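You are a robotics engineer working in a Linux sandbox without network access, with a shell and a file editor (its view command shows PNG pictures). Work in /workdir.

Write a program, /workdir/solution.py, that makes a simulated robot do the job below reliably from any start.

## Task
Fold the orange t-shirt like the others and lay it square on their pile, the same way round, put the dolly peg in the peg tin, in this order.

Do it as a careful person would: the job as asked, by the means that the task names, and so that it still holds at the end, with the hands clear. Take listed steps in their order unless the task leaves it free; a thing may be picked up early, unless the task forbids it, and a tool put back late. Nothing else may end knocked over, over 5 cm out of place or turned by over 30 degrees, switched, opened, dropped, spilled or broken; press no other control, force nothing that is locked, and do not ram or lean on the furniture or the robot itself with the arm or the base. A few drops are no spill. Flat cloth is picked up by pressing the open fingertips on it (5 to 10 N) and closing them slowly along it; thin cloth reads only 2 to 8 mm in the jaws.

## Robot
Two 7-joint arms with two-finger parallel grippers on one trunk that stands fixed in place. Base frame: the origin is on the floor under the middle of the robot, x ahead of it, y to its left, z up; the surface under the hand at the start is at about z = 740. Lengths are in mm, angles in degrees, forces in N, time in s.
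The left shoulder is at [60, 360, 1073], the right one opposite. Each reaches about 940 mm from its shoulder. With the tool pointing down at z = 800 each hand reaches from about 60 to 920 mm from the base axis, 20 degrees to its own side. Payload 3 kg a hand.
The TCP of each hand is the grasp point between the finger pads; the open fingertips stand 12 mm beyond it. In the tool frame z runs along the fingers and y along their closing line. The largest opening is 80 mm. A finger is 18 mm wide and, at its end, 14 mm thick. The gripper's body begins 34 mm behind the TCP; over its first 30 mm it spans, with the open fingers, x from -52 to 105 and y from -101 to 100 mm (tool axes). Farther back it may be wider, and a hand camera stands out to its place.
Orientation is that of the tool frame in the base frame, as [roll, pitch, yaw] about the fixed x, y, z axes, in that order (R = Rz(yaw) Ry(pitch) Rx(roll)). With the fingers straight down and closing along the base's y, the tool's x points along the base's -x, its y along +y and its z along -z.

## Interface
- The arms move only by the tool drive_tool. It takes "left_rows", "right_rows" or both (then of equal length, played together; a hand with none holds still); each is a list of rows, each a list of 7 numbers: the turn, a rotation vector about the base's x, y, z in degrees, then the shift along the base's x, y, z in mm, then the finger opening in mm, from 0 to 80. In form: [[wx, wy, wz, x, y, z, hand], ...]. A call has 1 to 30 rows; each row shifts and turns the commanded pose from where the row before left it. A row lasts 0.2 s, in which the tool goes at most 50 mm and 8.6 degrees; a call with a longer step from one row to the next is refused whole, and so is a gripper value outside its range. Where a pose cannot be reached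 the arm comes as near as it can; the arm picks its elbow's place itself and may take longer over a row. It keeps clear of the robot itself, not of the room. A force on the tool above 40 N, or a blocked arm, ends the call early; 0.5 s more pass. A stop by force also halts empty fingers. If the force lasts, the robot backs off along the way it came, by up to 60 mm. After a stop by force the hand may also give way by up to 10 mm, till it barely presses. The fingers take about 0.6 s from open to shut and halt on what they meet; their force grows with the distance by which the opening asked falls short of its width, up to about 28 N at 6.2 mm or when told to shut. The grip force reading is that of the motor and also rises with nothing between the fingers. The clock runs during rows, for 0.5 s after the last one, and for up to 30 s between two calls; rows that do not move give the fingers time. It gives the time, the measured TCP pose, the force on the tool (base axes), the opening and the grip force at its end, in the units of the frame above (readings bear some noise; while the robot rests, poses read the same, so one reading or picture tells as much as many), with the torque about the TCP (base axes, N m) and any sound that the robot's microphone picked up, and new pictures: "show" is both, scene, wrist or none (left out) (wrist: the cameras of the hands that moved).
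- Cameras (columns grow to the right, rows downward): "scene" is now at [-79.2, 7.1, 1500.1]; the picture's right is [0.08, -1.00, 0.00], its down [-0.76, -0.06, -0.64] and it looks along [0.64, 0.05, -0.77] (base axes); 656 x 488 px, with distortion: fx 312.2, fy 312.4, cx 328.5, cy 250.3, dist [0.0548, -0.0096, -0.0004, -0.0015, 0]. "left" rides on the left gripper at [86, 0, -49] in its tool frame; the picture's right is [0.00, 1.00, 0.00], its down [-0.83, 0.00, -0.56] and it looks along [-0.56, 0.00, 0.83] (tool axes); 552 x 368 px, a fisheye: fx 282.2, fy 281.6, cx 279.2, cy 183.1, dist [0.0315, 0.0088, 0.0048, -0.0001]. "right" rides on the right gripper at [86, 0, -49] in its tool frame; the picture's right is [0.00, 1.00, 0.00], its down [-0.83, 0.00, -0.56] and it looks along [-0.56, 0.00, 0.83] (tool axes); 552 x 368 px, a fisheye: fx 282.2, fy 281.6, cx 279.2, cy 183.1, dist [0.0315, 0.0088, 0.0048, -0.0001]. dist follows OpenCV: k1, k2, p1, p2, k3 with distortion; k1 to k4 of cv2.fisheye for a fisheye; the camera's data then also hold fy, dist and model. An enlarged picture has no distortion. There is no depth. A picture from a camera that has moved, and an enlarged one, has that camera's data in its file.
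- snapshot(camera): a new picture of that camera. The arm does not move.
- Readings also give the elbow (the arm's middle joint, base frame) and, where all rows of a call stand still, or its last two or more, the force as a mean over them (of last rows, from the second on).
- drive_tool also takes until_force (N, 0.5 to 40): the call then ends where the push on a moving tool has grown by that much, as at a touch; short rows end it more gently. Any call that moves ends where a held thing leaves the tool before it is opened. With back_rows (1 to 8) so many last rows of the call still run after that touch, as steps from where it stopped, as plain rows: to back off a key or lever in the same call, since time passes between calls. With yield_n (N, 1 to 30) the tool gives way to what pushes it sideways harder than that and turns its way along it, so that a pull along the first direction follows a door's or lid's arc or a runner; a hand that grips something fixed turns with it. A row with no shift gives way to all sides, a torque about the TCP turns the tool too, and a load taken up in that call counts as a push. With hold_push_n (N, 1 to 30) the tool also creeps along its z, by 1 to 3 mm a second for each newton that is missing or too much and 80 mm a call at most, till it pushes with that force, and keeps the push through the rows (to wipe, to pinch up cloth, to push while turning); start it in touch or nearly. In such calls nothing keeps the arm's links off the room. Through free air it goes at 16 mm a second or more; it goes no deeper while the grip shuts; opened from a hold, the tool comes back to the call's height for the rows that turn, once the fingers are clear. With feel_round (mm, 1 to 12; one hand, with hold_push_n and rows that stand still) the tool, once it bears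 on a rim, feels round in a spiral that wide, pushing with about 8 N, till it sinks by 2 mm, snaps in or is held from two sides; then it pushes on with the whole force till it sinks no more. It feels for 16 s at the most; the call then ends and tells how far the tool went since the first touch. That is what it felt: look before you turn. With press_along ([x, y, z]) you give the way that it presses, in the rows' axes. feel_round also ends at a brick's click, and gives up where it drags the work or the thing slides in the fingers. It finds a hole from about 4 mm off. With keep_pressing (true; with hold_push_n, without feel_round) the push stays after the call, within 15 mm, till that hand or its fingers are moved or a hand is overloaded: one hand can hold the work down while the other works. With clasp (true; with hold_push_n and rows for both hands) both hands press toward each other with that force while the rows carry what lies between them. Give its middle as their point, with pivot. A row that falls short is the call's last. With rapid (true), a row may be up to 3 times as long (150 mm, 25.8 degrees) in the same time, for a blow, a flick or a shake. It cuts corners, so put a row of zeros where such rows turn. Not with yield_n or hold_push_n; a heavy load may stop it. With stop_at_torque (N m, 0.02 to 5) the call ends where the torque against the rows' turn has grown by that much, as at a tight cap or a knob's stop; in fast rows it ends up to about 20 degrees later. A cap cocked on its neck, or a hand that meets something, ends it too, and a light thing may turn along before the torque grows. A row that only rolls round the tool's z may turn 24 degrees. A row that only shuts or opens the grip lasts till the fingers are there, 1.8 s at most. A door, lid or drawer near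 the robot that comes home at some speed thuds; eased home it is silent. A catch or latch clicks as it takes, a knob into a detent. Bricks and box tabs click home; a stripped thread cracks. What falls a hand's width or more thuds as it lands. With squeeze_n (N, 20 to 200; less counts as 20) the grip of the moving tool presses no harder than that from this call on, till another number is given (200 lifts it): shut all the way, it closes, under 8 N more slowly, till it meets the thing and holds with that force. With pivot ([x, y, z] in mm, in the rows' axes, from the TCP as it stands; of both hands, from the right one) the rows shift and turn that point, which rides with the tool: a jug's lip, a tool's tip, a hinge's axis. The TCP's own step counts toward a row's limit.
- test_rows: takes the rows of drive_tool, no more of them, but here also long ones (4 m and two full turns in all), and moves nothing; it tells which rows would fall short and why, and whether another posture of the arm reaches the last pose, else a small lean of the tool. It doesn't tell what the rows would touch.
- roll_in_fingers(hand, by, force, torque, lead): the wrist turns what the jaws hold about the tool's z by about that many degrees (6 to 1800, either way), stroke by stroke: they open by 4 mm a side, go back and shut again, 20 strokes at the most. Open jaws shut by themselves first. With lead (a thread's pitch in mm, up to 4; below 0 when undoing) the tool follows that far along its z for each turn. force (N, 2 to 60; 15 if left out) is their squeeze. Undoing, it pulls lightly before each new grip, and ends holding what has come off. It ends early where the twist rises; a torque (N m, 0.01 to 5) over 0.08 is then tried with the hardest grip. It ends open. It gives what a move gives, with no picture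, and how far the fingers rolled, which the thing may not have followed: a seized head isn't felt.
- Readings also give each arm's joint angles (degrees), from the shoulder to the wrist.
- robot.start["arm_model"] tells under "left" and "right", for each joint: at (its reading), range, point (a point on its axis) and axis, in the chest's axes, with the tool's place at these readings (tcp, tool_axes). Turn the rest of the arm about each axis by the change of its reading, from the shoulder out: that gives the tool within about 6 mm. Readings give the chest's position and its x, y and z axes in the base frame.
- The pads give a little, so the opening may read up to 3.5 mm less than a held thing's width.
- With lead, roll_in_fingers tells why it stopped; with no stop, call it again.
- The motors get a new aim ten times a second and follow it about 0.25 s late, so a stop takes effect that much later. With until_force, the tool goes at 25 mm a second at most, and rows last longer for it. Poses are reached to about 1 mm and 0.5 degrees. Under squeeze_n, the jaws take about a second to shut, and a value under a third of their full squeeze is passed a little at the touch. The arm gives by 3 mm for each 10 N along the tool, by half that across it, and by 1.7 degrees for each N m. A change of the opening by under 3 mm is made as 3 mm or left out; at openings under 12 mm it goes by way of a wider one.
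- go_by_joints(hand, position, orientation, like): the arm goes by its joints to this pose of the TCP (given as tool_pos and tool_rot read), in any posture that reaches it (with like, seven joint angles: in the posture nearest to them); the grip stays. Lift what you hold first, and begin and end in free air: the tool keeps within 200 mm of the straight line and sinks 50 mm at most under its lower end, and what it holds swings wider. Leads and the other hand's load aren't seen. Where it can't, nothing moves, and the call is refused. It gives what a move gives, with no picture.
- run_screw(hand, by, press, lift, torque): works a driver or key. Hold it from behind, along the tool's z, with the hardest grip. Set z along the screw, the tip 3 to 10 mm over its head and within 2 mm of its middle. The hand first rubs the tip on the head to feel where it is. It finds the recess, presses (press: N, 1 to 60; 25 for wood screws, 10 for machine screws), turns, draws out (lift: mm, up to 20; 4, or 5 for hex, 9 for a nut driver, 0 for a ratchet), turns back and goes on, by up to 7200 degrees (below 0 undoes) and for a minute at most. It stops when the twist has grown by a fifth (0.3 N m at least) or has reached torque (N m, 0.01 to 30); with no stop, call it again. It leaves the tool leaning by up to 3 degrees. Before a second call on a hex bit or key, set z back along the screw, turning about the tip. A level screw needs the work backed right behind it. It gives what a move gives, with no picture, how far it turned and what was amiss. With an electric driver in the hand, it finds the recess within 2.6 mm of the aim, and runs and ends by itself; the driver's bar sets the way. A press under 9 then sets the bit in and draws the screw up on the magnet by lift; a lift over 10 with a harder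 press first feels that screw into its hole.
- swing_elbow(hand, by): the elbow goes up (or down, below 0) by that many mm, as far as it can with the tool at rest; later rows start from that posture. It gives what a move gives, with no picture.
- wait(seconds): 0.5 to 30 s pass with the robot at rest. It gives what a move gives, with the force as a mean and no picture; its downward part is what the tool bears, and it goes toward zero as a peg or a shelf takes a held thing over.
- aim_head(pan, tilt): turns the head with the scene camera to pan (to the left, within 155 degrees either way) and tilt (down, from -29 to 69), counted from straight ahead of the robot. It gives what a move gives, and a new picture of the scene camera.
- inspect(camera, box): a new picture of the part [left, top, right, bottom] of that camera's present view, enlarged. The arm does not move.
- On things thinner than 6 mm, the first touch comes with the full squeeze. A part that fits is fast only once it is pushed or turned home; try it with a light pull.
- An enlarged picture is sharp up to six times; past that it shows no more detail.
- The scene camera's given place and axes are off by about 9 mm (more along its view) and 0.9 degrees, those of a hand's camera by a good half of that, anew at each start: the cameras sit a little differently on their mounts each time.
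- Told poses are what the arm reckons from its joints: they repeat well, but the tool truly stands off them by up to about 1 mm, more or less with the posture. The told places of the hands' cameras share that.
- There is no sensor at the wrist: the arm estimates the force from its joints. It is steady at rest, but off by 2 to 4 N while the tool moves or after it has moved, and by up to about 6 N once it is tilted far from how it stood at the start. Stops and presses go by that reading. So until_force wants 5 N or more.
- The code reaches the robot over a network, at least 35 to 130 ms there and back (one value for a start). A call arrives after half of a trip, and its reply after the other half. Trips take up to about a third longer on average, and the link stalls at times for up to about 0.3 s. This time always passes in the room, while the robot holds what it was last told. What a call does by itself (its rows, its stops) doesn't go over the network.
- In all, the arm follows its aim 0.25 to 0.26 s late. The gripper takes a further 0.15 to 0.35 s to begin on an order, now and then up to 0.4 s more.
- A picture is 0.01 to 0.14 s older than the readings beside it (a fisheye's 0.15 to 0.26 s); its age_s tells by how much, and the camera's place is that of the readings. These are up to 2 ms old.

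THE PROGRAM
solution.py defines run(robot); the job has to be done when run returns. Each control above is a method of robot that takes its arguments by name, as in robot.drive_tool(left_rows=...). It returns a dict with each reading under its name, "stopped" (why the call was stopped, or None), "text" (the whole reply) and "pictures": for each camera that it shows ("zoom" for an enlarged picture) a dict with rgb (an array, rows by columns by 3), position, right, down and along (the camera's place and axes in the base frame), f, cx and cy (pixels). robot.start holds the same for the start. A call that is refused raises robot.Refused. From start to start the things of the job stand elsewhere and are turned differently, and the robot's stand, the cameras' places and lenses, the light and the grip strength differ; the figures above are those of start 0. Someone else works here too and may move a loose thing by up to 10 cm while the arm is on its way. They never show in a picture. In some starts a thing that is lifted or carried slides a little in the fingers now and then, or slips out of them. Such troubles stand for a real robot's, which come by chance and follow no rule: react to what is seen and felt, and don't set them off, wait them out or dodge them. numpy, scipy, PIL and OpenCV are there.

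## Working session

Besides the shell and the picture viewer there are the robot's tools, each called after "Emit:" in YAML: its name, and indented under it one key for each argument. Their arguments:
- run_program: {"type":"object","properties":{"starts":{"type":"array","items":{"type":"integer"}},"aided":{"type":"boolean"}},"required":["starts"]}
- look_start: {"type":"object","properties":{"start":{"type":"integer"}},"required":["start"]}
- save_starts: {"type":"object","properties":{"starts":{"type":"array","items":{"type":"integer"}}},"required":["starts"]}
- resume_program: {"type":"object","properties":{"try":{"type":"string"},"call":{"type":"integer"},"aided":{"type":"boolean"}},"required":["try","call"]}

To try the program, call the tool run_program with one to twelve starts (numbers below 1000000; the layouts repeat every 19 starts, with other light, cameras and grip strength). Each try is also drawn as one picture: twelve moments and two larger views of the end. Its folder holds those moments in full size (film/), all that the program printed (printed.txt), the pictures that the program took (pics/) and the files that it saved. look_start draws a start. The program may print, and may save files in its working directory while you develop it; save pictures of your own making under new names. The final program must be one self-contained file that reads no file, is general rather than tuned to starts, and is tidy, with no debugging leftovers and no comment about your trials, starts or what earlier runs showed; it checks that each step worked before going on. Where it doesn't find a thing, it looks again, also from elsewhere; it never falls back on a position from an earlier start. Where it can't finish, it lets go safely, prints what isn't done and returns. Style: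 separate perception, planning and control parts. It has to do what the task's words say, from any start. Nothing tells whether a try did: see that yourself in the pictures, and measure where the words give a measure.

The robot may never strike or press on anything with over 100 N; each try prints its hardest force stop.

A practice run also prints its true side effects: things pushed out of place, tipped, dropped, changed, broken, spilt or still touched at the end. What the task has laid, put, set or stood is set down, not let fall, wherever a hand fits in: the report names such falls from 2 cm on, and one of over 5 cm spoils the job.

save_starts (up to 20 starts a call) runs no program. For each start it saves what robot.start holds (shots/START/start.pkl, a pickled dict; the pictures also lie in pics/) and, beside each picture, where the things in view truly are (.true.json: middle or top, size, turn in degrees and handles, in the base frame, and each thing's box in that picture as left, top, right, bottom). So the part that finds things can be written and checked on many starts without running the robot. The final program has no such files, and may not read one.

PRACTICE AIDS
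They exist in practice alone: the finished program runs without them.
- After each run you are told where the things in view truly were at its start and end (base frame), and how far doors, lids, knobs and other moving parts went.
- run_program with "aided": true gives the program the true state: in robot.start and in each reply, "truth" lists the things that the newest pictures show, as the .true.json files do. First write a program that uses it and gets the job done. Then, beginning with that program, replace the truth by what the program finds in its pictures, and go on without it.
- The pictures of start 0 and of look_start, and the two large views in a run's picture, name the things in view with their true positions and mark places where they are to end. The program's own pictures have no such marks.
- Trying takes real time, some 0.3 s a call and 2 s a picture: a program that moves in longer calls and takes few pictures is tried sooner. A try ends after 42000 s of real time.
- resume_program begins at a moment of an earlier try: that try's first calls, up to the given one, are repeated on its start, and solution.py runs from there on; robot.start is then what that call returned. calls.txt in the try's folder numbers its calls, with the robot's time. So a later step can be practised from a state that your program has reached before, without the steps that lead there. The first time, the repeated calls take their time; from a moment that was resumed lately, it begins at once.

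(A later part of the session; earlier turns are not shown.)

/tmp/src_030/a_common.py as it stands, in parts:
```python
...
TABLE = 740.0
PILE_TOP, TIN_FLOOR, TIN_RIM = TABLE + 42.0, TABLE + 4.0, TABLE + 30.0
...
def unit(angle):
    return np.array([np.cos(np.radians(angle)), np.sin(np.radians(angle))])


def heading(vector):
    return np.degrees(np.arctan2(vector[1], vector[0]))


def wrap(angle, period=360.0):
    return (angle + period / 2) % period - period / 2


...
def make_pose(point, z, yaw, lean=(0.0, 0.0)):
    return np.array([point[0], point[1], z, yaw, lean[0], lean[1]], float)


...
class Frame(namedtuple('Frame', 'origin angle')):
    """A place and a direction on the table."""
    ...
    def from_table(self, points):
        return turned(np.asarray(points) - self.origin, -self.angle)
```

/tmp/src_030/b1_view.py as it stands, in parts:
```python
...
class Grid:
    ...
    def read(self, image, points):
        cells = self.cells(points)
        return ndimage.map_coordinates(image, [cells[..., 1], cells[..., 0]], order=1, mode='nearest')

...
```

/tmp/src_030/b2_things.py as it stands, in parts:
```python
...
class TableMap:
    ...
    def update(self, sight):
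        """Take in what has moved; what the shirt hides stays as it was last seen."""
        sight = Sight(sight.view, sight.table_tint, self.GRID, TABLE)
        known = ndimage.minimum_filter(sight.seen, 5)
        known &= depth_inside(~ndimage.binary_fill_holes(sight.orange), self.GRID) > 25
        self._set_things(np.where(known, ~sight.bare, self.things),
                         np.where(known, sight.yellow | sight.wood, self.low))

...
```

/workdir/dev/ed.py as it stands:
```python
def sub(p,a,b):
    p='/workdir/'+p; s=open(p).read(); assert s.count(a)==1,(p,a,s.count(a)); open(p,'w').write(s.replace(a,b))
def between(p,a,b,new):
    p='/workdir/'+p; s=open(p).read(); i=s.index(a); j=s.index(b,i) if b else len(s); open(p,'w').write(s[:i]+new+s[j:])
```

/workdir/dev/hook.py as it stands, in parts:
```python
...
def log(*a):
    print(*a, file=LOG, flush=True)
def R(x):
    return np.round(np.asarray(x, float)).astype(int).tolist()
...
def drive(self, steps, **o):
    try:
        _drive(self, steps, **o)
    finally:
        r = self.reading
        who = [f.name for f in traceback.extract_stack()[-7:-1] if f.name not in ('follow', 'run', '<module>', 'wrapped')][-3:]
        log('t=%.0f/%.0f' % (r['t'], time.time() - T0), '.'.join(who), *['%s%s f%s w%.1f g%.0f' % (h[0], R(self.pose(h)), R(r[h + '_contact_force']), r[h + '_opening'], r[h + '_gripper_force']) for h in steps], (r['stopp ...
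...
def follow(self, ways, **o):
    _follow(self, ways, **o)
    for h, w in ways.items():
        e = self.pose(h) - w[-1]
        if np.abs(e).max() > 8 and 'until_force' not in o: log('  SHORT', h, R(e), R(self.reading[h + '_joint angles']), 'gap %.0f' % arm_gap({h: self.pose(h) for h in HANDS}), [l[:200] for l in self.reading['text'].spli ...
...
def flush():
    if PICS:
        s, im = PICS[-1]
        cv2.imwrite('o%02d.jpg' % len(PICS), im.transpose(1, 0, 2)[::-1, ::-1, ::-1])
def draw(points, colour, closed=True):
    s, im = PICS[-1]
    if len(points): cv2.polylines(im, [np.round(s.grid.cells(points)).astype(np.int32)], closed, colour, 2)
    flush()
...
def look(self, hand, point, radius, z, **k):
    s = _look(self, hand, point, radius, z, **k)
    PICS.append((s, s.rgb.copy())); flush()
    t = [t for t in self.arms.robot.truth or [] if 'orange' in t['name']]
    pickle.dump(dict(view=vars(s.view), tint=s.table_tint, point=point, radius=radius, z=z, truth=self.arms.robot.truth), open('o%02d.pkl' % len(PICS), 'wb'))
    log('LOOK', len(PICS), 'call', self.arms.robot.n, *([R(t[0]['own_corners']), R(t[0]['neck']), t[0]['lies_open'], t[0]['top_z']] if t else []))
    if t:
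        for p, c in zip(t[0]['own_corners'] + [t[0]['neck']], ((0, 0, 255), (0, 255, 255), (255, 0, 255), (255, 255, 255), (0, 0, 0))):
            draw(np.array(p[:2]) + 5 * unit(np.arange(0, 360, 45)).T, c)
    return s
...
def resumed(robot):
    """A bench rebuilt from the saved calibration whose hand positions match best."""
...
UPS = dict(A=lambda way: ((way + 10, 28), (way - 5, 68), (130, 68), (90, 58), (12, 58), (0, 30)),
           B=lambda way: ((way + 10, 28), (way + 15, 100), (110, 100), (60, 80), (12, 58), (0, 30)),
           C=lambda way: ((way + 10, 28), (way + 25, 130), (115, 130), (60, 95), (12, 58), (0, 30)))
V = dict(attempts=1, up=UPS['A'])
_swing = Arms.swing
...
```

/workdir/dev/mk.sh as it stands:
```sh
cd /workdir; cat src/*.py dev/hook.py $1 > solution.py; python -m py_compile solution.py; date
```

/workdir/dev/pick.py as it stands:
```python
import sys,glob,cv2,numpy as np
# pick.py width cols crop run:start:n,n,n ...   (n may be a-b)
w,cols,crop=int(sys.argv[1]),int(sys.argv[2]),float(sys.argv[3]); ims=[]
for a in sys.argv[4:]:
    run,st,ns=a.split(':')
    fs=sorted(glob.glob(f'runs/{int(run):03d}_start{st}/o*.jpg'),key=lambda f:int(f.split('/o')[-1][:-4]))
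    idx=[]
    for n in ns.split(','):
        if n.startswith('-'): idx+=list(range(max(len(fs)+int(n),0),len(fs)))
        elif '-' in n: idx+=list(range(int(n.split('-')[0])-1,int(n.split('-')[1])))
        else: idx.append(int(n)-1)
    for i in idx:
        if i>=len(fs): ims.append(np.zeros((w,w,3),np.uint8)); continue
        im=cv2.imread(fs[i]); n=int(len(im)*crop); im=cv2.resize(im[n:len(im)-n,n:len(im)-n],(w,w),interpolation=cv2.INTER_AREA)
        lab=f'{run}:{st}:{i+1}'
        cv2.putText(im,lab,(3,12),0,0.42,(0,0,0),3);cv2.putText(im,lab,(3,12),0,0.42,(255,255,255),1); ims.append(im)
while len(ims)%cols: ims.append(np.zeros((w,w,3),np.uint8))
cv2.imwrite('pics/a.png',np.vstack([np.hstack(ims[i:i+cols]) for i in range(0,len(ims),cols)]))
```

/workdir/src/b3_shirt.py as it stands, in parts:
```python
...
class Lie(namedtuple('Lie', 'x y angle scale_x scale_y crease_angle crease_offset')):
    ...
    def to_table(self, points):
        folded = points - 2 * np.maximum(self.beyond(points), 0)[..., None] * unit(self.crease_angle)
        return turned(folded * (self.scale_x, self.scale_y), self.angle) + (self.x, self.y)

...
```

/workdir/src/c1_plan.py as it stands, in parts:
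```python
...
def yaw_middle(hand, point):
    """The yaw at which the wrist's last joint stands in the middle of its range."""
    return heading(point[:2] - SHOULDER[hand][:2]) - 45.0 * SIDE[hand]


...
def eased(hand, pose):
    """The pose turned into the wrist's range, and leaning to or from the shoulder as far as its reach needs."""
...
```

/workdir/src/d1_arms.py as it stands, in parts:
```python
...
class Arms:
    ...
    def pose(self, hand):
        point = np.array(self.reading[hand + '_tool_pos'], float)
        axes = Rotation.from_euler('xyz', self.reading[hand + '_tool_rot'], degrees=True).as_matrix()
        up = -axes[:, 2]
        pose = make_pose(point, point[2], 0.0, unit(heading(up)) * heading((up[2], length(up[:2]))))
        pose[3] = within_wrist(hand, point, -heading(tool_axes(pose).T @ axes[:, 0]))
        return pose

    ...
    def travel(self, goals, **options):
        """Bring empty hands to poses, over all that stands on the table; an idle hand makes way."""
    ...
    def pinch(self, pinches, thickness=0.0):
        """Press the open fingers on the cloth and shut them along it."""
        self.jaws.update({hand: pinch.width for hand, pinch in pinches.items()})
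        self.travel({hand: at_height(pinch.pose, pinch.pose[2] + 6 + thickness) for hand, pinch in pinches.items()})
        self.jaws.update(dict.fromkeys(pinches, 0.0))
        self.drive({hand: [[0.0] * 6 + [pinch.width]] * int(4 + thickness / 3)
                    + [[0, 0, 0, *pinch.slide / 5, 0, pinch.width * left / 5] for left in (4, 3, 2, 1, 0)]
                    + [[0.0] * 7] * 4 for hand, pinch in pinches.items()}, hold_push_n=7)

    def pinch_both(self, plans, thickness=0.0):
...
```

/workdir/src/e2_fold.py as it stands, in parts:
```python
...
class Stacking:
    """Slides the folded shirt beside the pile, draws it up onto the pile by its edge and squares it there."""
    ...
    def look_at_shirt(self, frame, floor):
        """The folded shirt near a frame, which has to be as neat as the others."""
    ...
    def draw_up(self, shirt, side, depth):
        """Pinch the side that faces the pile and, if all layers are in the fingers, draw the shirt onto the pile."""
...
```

```bash
cd /workdir && for d in runs/00[5-9]_* runs/01[0-8]_* runs/027_*; do echo "$d $(wc -l < $d/calls.txt) $(ls $d | grep -v 'calls\|film\|pics\|printed' | head -8 | tr '\n' ' ')"; done; wc -c dev/e*.py | tr '\n' ' '; cat dev/e9.py dev/e10.py dev/e11.py dev/e12.py dev/e13.py | cut -c1-200
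```

```text
runs/005_start0 42 log.txt o1.png solution.py 
runs/006_start0 42 log.txt o1.png solution.py 
runs/007_start0 62 log.txt o1.png o2.png solution.py 
runs/008_start0 49 log.txt o1.png solution.py 
runs/009_start0 64 log.txt o1.png o2.png o3.png solution.py 
runs/010_start0 78 log.txt o1.png o2.png o3.png solution.py 
runs/011_start0 81 log.txt o1.png o2.png o3.png solution.py 
runs/012_start0 95 log.txt o1.png o2.png o3.png o4.png o5.png o6.png solution.py 
runs/013_start0 92 log.txt o1.png o2.png o3.png o4.png solution.py 
runs/014_start0 93 log.txt o1.png o2.png o3.png o4.png solution.py 
runs/015_start0 94 log.txt o1.png o2.png o3.png o4.png o5.png solution.py 
runs/016_start0 93 log.txt o1.png o2.png solution.py 
runs/017_start0 104 log.txt o1.png o2.png o3.png o4.png solution.py 
runs/018_start0 104 log.txt o1.png o2.png o3.png o4.png solution.py 
runs/027_start16 46 log.txt solution.py 
  904 dev/e1.py   879 dev/e10.py  1133 dev/e11.py   739 dev/e12.py   795 dev/e13.py  2845 dev/e2.py   664 dev/e3.py   450 dev/e4.py   654 dev/e5.py   586 dev/e6.py   896 dev/e7.py   850 dev/e8.py   849 dev/e9.py   273 dev/ed.py 12517 total 
def run(robot):
    A = Lab(robot)
    A.take({'right': ((675, -126), (0, 1), aim(0, 10, -90), 34)}, w=50, z=762)
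    A.path({'right': [((675, -85, 810), aim(0, 35, -90)), ((675, -45, 870), aim(0, 35, -90)), ((675, 0, 920), aim(0, 15, -90)), ((660, 10, 990), aim(0))]})
    A.peek((230, 120, 430, 270))
    A.path({'right': [((428, -290, 990), aim(5))]}, step=40)
    A.peek((400, 180, 600, 330))
    L = [(-300, 968, 5), (-345, 950, 20), (-400, 910, 35), (-440, 855, 40), (-458, 810, 28)]
    A.path({'right': [((428 - (y + 290) * .087, y, z), aim(5, l, -85)) for y, z, l in L]}, step=30)
    A.peek((400, 220, 600, 370))
    A.grip['right'] = 35.
    A.path({'right': [((443, -459, 812), None), ((443, -460, 814), None), ((443, -461, 816), None), ((446, -495, 820), None), ((448, -520, 880), None)]})
    A.look([450, -390], half=200, left=None)

def run(robot):
    A = Lab(robot)
    A.take({'right': ((577, -20), (1, 0), aim(90, 6, 180), 34)}, w=50, z=759)
    A.path({'right': [((615, -20, 810), aim(90, 35, 180))]})
    A.peek((230, 150, 430, 300))
    A.path({'right': [((660, -20, 880), aim(90, 35, 180)), ((710, -20, 940), aim(90, 15, 180)), ((700, -40, 1020), aim(90))]})
    A.peek((230, 100, 430, 250))
    A.path({'right': [((570, -385, 1020), aim(95))]}, step=40)
    L = [(555, 988, 5), (500, 965, 20), (440, 920, 35), (385, 855, 40), (362, 808, 28)]
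    A.path({'right': [((x, -396 + (x - 445) * .087, z), aim(95, l, 185)) for x, z, l in L]}, step=30)
    A.peek((400, 220, 600, 370))
    A.grip['right'] = 35.
    A.path({'right': [((361, -403, 810), None), ((360, -403, 812), None), ((359, -403, 814), None), ((325, -406, 820), None), ((310, -408, 880), None)]})
    A.look([450, -390], half=200, left=None)

def run(robot):
    A = Lab(robot)
    A.take({'right': ((680, -126), (0, 1), aim(0, 10, -90), 34)}, w=50, z=762)
    def pose(c, a, z, lean, r=72):
        t = np.radians(a - 90)
        return ((c[0] + r * np.cos(t), c[1] + r * np.sin(t), z), aim(a, lean, a - 90))
    A.path({'right': [pose((680, -26), 0, 768, 22)] + [pose((680 - 13 * i, -26 - 3 * i), -9 * i, 768, 22) for i in range(1, 11)]}, turn=8.5)
    A.peek((230, 180, 430, 330))
    A.path({'right': [pose((550 - 13 * i, -56 - 5 * i), -90 + 9.5 * i, 768, 22) for i in range(1, 11)]}, turn=8.5)
    A.peek((290, 220, 490, 370))
    c = lambda s: (438 - s * .087, -396 + s)
    A.path({'right': [pose(c(270), 5, 825, 30, 60), pose(c(230), 5, 840, 30, 50), pose(c(130), 5, 840, 30, 50)]}, step=30)
    A.peek((330, 220, 530, 370))
    A.path({'right': [pose(c(100), 5, 812, 25, 60), pose(c(0), 5, 810, 25)]}, step=30)
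    A.peek((400, 220, 600, 370))
    A.grip['right'] = 35.
    A.path({'right': [pose(c(-1), 5, 812, 25), pose(c(-2), 5, 814, 25), pose(c(-3), 5, 816, 25), pose(c(-35), 5, 820, 25), pose(c(-50), 5, 880, 25)]})
    A.look([450, -390], half=200, left=None)

def run(robot):
    A = Lab(robot)
    A.grip['right'] = 80.
    A.path({'right': [((678, -28, 830), aim(90)), ((678, -28, 775), None), ((678, -28, 760), None)]})
    A.drive(right_rows=[[0] * 6 + [80]] * 3, hold_push_n=5)
    A.path({'right': [((560, -60, A.pos('right')[2]), aim(-50))]}, hold_push_n=5)
    A.path({'right': [((560, -60, 830), None)]})
    A.look([560, -60], half=200, left=None)
    A.path({'right': [((560, -60, 830), aim(-50)), ((560, -60, 775), None), ((560, -60, 760), None)]})
    A.drive(right_rows=[[0] * 6 + [80]] * 3, hold_push_n=5)
    A.path({'right': [((430, -100, A.pos('right')[2]), aim(95))]}, hold_push_n=5)
    A.path({'right': [((430, -100, 830), None)]})
    A.look([430, -100], half=200, left=None)

def run(robot):
    A = Lab(robot)
    A.take({'right': ((450 + DX, -200), (-.087, 1), aim(5, 5, -85), DEP)}, w=50, z=762)
    def pose(s, z, lean):
        return ((451 + DX - s * .087, -490 + DEP - 10 + s, z), aim(5, lean, -85))
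    A.path({'right': [pose(305, 810, LEAN * .6), pose(290, Z, LEAN), pose(215, Z, LEAN)]}, step=30)
    A.peek((310, 220, 490, 360))
    A.path({'right': [pose(130, Z, LEAN), pose(90, Z2, LEAN)]}, step=30)
    A.peek((360, 220, 540, 360))
    A.path({'right': [pose(12, Z2, LEAN), pose(0, 812, min(LEAN, 25))]}, step=30)
    A.peek((410, 220, 590, 360))
    A.grip['right'] = 35.
    l = min(LEAN, 25)
    A.path({'right': [pose(-1, 813, l), pose(-2, 814, l), pose(-3, 816, l), pose(-20, 825, l), pose(-50, 880, l)]})
    A.look([450, -390], half=200, left=None)
```

```bash
cd /workdir && cat > /tmp/e.py <<'EOF'
exec(open('/workdir/dev/ed.py').read())
sub('src/d1_arms.py', """+ [[0.0] * 7] * 4 for hand, pinch in pinches.items()}, hold_push_n=7)
""", """+ [[0.0] * 7] for hand, pinch in pinches.items()}, hold_push_n=7)
        if max(map(self.opening, pinches)) > 4:
            self.drive({hand: [[0.0] * 7] * 2 for hand in pinches}, hold_push_n=7)
""")
sub('dev/hook.py', "    PICS.append((s, s.rgb.copy())); flush()\n", "    if PICS: PICS[-1] = None\n    PICS.append((s, s.rgb.copy())); flush()\n")
sub('dev/hook.py', "V = dict(attempts", "UPS['D'] = lambda way: ((way + 10, 28), (way + 15, 95), (115, 95), (75, 48), (50, 28), (0, 27))\nV = dict(attempts")
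EOF
python /tmp/e.py
cat > dev/t8.py <<'EOF'
def plan_squaring(shirt, model, pile):
    options = []
    for diagonal in unit(pile.angle + np.arange(45, 360, 90)).T:
        want, have = (outline[np.argsort(outline @ diagonal)[-15:]].mean(0)
                      for outline in (pile.to_table(model.frame.from_table(model.outline)), shirt.outline))
        options.append(((want - have) @ diagonal, have - 36 * diagonal, want - 30 * diagonal))
    log('  CORNERS', R([o[0] for o in options]))
    return max(options, key=lambda option: option[0])
def run(robot):
    V.update(lax=True, up=UPS[UP])
    b = resumed(robot); K = Stacking(b); pile = K.pile; A = b.arms; hand = K.hand
    model = K.look_at_shirt(Frame(pile.frame.to_table((0, 280)), pile.frame.angle), TABLE)
    K.draw_up(model, 1, 44)
    for i in range(4):
        shirt = K.look_at_shirt(pile.frame, PILE_TOP)
        lack, first, last = plan_squaring(shirt, model, pile.frame)
        if lack < 8 or i == 3: break
        draw([first, last], (0, 255, 0))
        A.jaws[hand] = 20.
        yaw = yaw_middle(hand, first) + wrap(heading(last - first) - yaw_middle(hand, first), 180)
        A.travel({hand: eased(hand, make_pose(first, PILE_TOP + 28, yaw))})
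        A.drive({hand: [[0.0] * 6 + [20.]] * 6}, hold_push_n=6)
        A.follow({hand: [A.pose(hand) + make_pose(last - first, 0, 0)]}, step=8, rest=1, hold_push_n=6)
EOF
echo "UP='D'" >> dev/t8.py; sh dev/mk.sh dev/t8.py; for s in 214 217 227; do grep -B7 "draw_up.pinch.pinch" runs/031_start$s/log.txt | grep LOOK | cut -c1-20; grep FOLD runs/031_start$s/log.txt | cut -c1-100; done
```

```text
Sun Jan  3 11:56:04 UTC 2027
LOOK 14 call 151 [[4
  FOLD [234, 199] full 0.831 bulge 11 collar 3.6 y24 creased 0.005 off [204, 446] 18.4 edge 489 ['it
  FOLD [232, 199] full 0.829 bulge 12 collar 3.2 y22 creased 0.010 off [3, 281] -0.9 edge 293 ['its 
  FOLD [234, 202] full 0.761 bulge 20 collar 2.9 y20 creased 0.001 off [0, -3] -1.5 edge 17 ['it is 
LOOK 13 call 138 [[5
  FOLD [219, 161] full 0.898 bulge 5 collar 5.5 y-12 creased 0.027 off [176, 359] 4.9 edge 378 ['its
  FOLD [220, 162] full 0.888 bulge 4 collar 5.4 y-8 creased 0.024 off [6, 280] -1.1 edge 291 ['its s
  FOLD [210, 194] full 0.818 bulge 10 collar 3.6 y-32 creased 0.070 off [-4, 10] 10.6 edge 35 ['its 
  FOLD [212, 198] full 0.811 bulge 11 collar 4.3 y-34 creased 0.162 off [-3, 10] 8.3 edge 34 ['its c
  FOLD [214, 198] full 0.813 bulge 13 collar 5.0 y6 creased 0.201 off [-3, 8] 9.1 edge 34 ['it is no
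  FOLD [214, 200] full 0.809 bulge 12 collar 5.1 y0 creased 0.225 off [-1, 9] 7.8 edge 33 ['it is no
LOOK 14 call 146 [[5
  FOLD [216, 188] full 0.874 bulge 7 collar 4.0 y-14 creased 0.012 off [181, 417] 13.2 edge 444 []
  FOLD [220, 187] full 0.866 bulge 8 collar 4.9 y-8 creased 0.024 off [11, 283] -1.6 edge 290 []
  FOLD [224, 188] full 0.872 bulge 7 collar 4.3 y-4 creased 0.026 off [5, 280] -0.7 edge 286 []
  FOLD [215, 208] full 0.856 bulge 8 collar 2.9 y-18 creased 0.021 off [-1, 5] 4.8 edge 28 ['its siz
  FOLD [215, 208] full 0.862 bulge 7 collar 3.2 y-20 creased 0.032 off [-2, 4] 4.7 edge 27 ['its siz
  FOLD [216, 208] full 0.864 bulge 6 collar 3.4 y-20 creased 0.035 off [-1, 4] 4.4 edge 27 ['its siz
  FOLD [216, 208] full 0.861 bulge 7 collar 3.5 y-16 creased 0.035 off [-1, 4] 4.2 edge 26 ['its siz
```

Emit:
resume_program:
  try: "031_start227"
  call: 146
  aided: true

```text
start 227: the program ran to its end; ended at 377 s after 33 calls; force stops 0; side effects: none; picture: runs/032_start227/film.png
truly, at the start (base frame, mm): orange t-shirt middle [523.0, 339.0, 770.0], its own corners (two of the hem, then the upper outer ends) [[494.0, 353.0, 746.0], [484.0, 329.0, 746.0], [540.0, 250.0, 745.0], [428.0, 409.0, 745.0]], the middle of its top edge [536.0, 385.0, 745.0], 25% lying open; dolly peg middle [700.0, 282.0, 748.0], turned -138.0 degrees; peg tin top [785.0, -486.0, 744.0], turned -111.0 degrees; shallow laundry basket middle [511.0, 326.0, 765.0], turned -87.0 degrees; yellow two-by-two brick middle [416.0, 520.0, 752.0], turned 94.0 degrees; blue two-by-two brick middle [533.0, 551.0, 752.0], turned 87.0 degrees; blue two-by-four brick middle [414.0, 596.0, 752.0], turned -91.0 degrees; clear blue two-by-two brick middle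 [536.0, 614.0, 752.0], turned -94.0 degrees; red two-by-four brick middle [595.0, 654.0, 752.0], turned 91.0 degrees; yellow two-by-two brick middle [476.0, 671.0, 752.0], turned -92.0 degrees; black two-by-two brick middle [532.0, 673.0, 752.0], turned 94.0 degrees; yellow two-by-two brick middle [414.0, 671.0, 752.0], turned 86.0 degrees
truly, at the end (base frame, mm): orange t-shirt middle [486.0, -451.0, 796.0], its own corners (two of the hem, then the upper outer ends) [[549.0, -430.0, 787.0], [565.0, -481.0, 794.0], [454.0, -423.0, 786.0], [486.0, -430.0, 790.0]], the middle of its top edge [605.0, -452.0, 783.0], 27% lying open; dolly peg middle [700.0, 282.0, 748.0], turned -138.0 degrees; peg tin top [785.0, -486.0, 744.0], turned -111.0 degrees; blue two-by-four brick middle [414.0, 596.0, 752.0], turned -91.0 degrees; folded green t-shirt middle [503.0, -450.0, 771.0], turned -90.0 degrees; yellow two-by-two brick middle [414.0, 671.0, 752.0], turned 86.0 degrees; yellow two-by-two brick middle [416.0, 520.0, 752.0], turned 94.0 degrees; folded red t-shirt middle [514.0, -447.0, 750.0], turned -93.0 degrees; yellow two-by-two brick middle [476.0, 671.0, 752.0], turned -92.0 degrees; clear blue two-by-two brick middle [536.0, 614.0, 752.0], turned -94.0 degrees; blue two-by-two brick middle [533.0, 551.0, 752.0], turned 87.0 degrees; black two-by-two brick middle [532.0, 673.0, 752.0], turned 94.0 degrees; peg tin middle [785.0, -486.0, 755.0], turned -111.0 degrees; red two-by-four brick middle [595.0, 654.0, 752.0], turned 91.0 degrees; grey base plate middle [501.0, 827.0, 745.0], turned 90.0 degrees
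```

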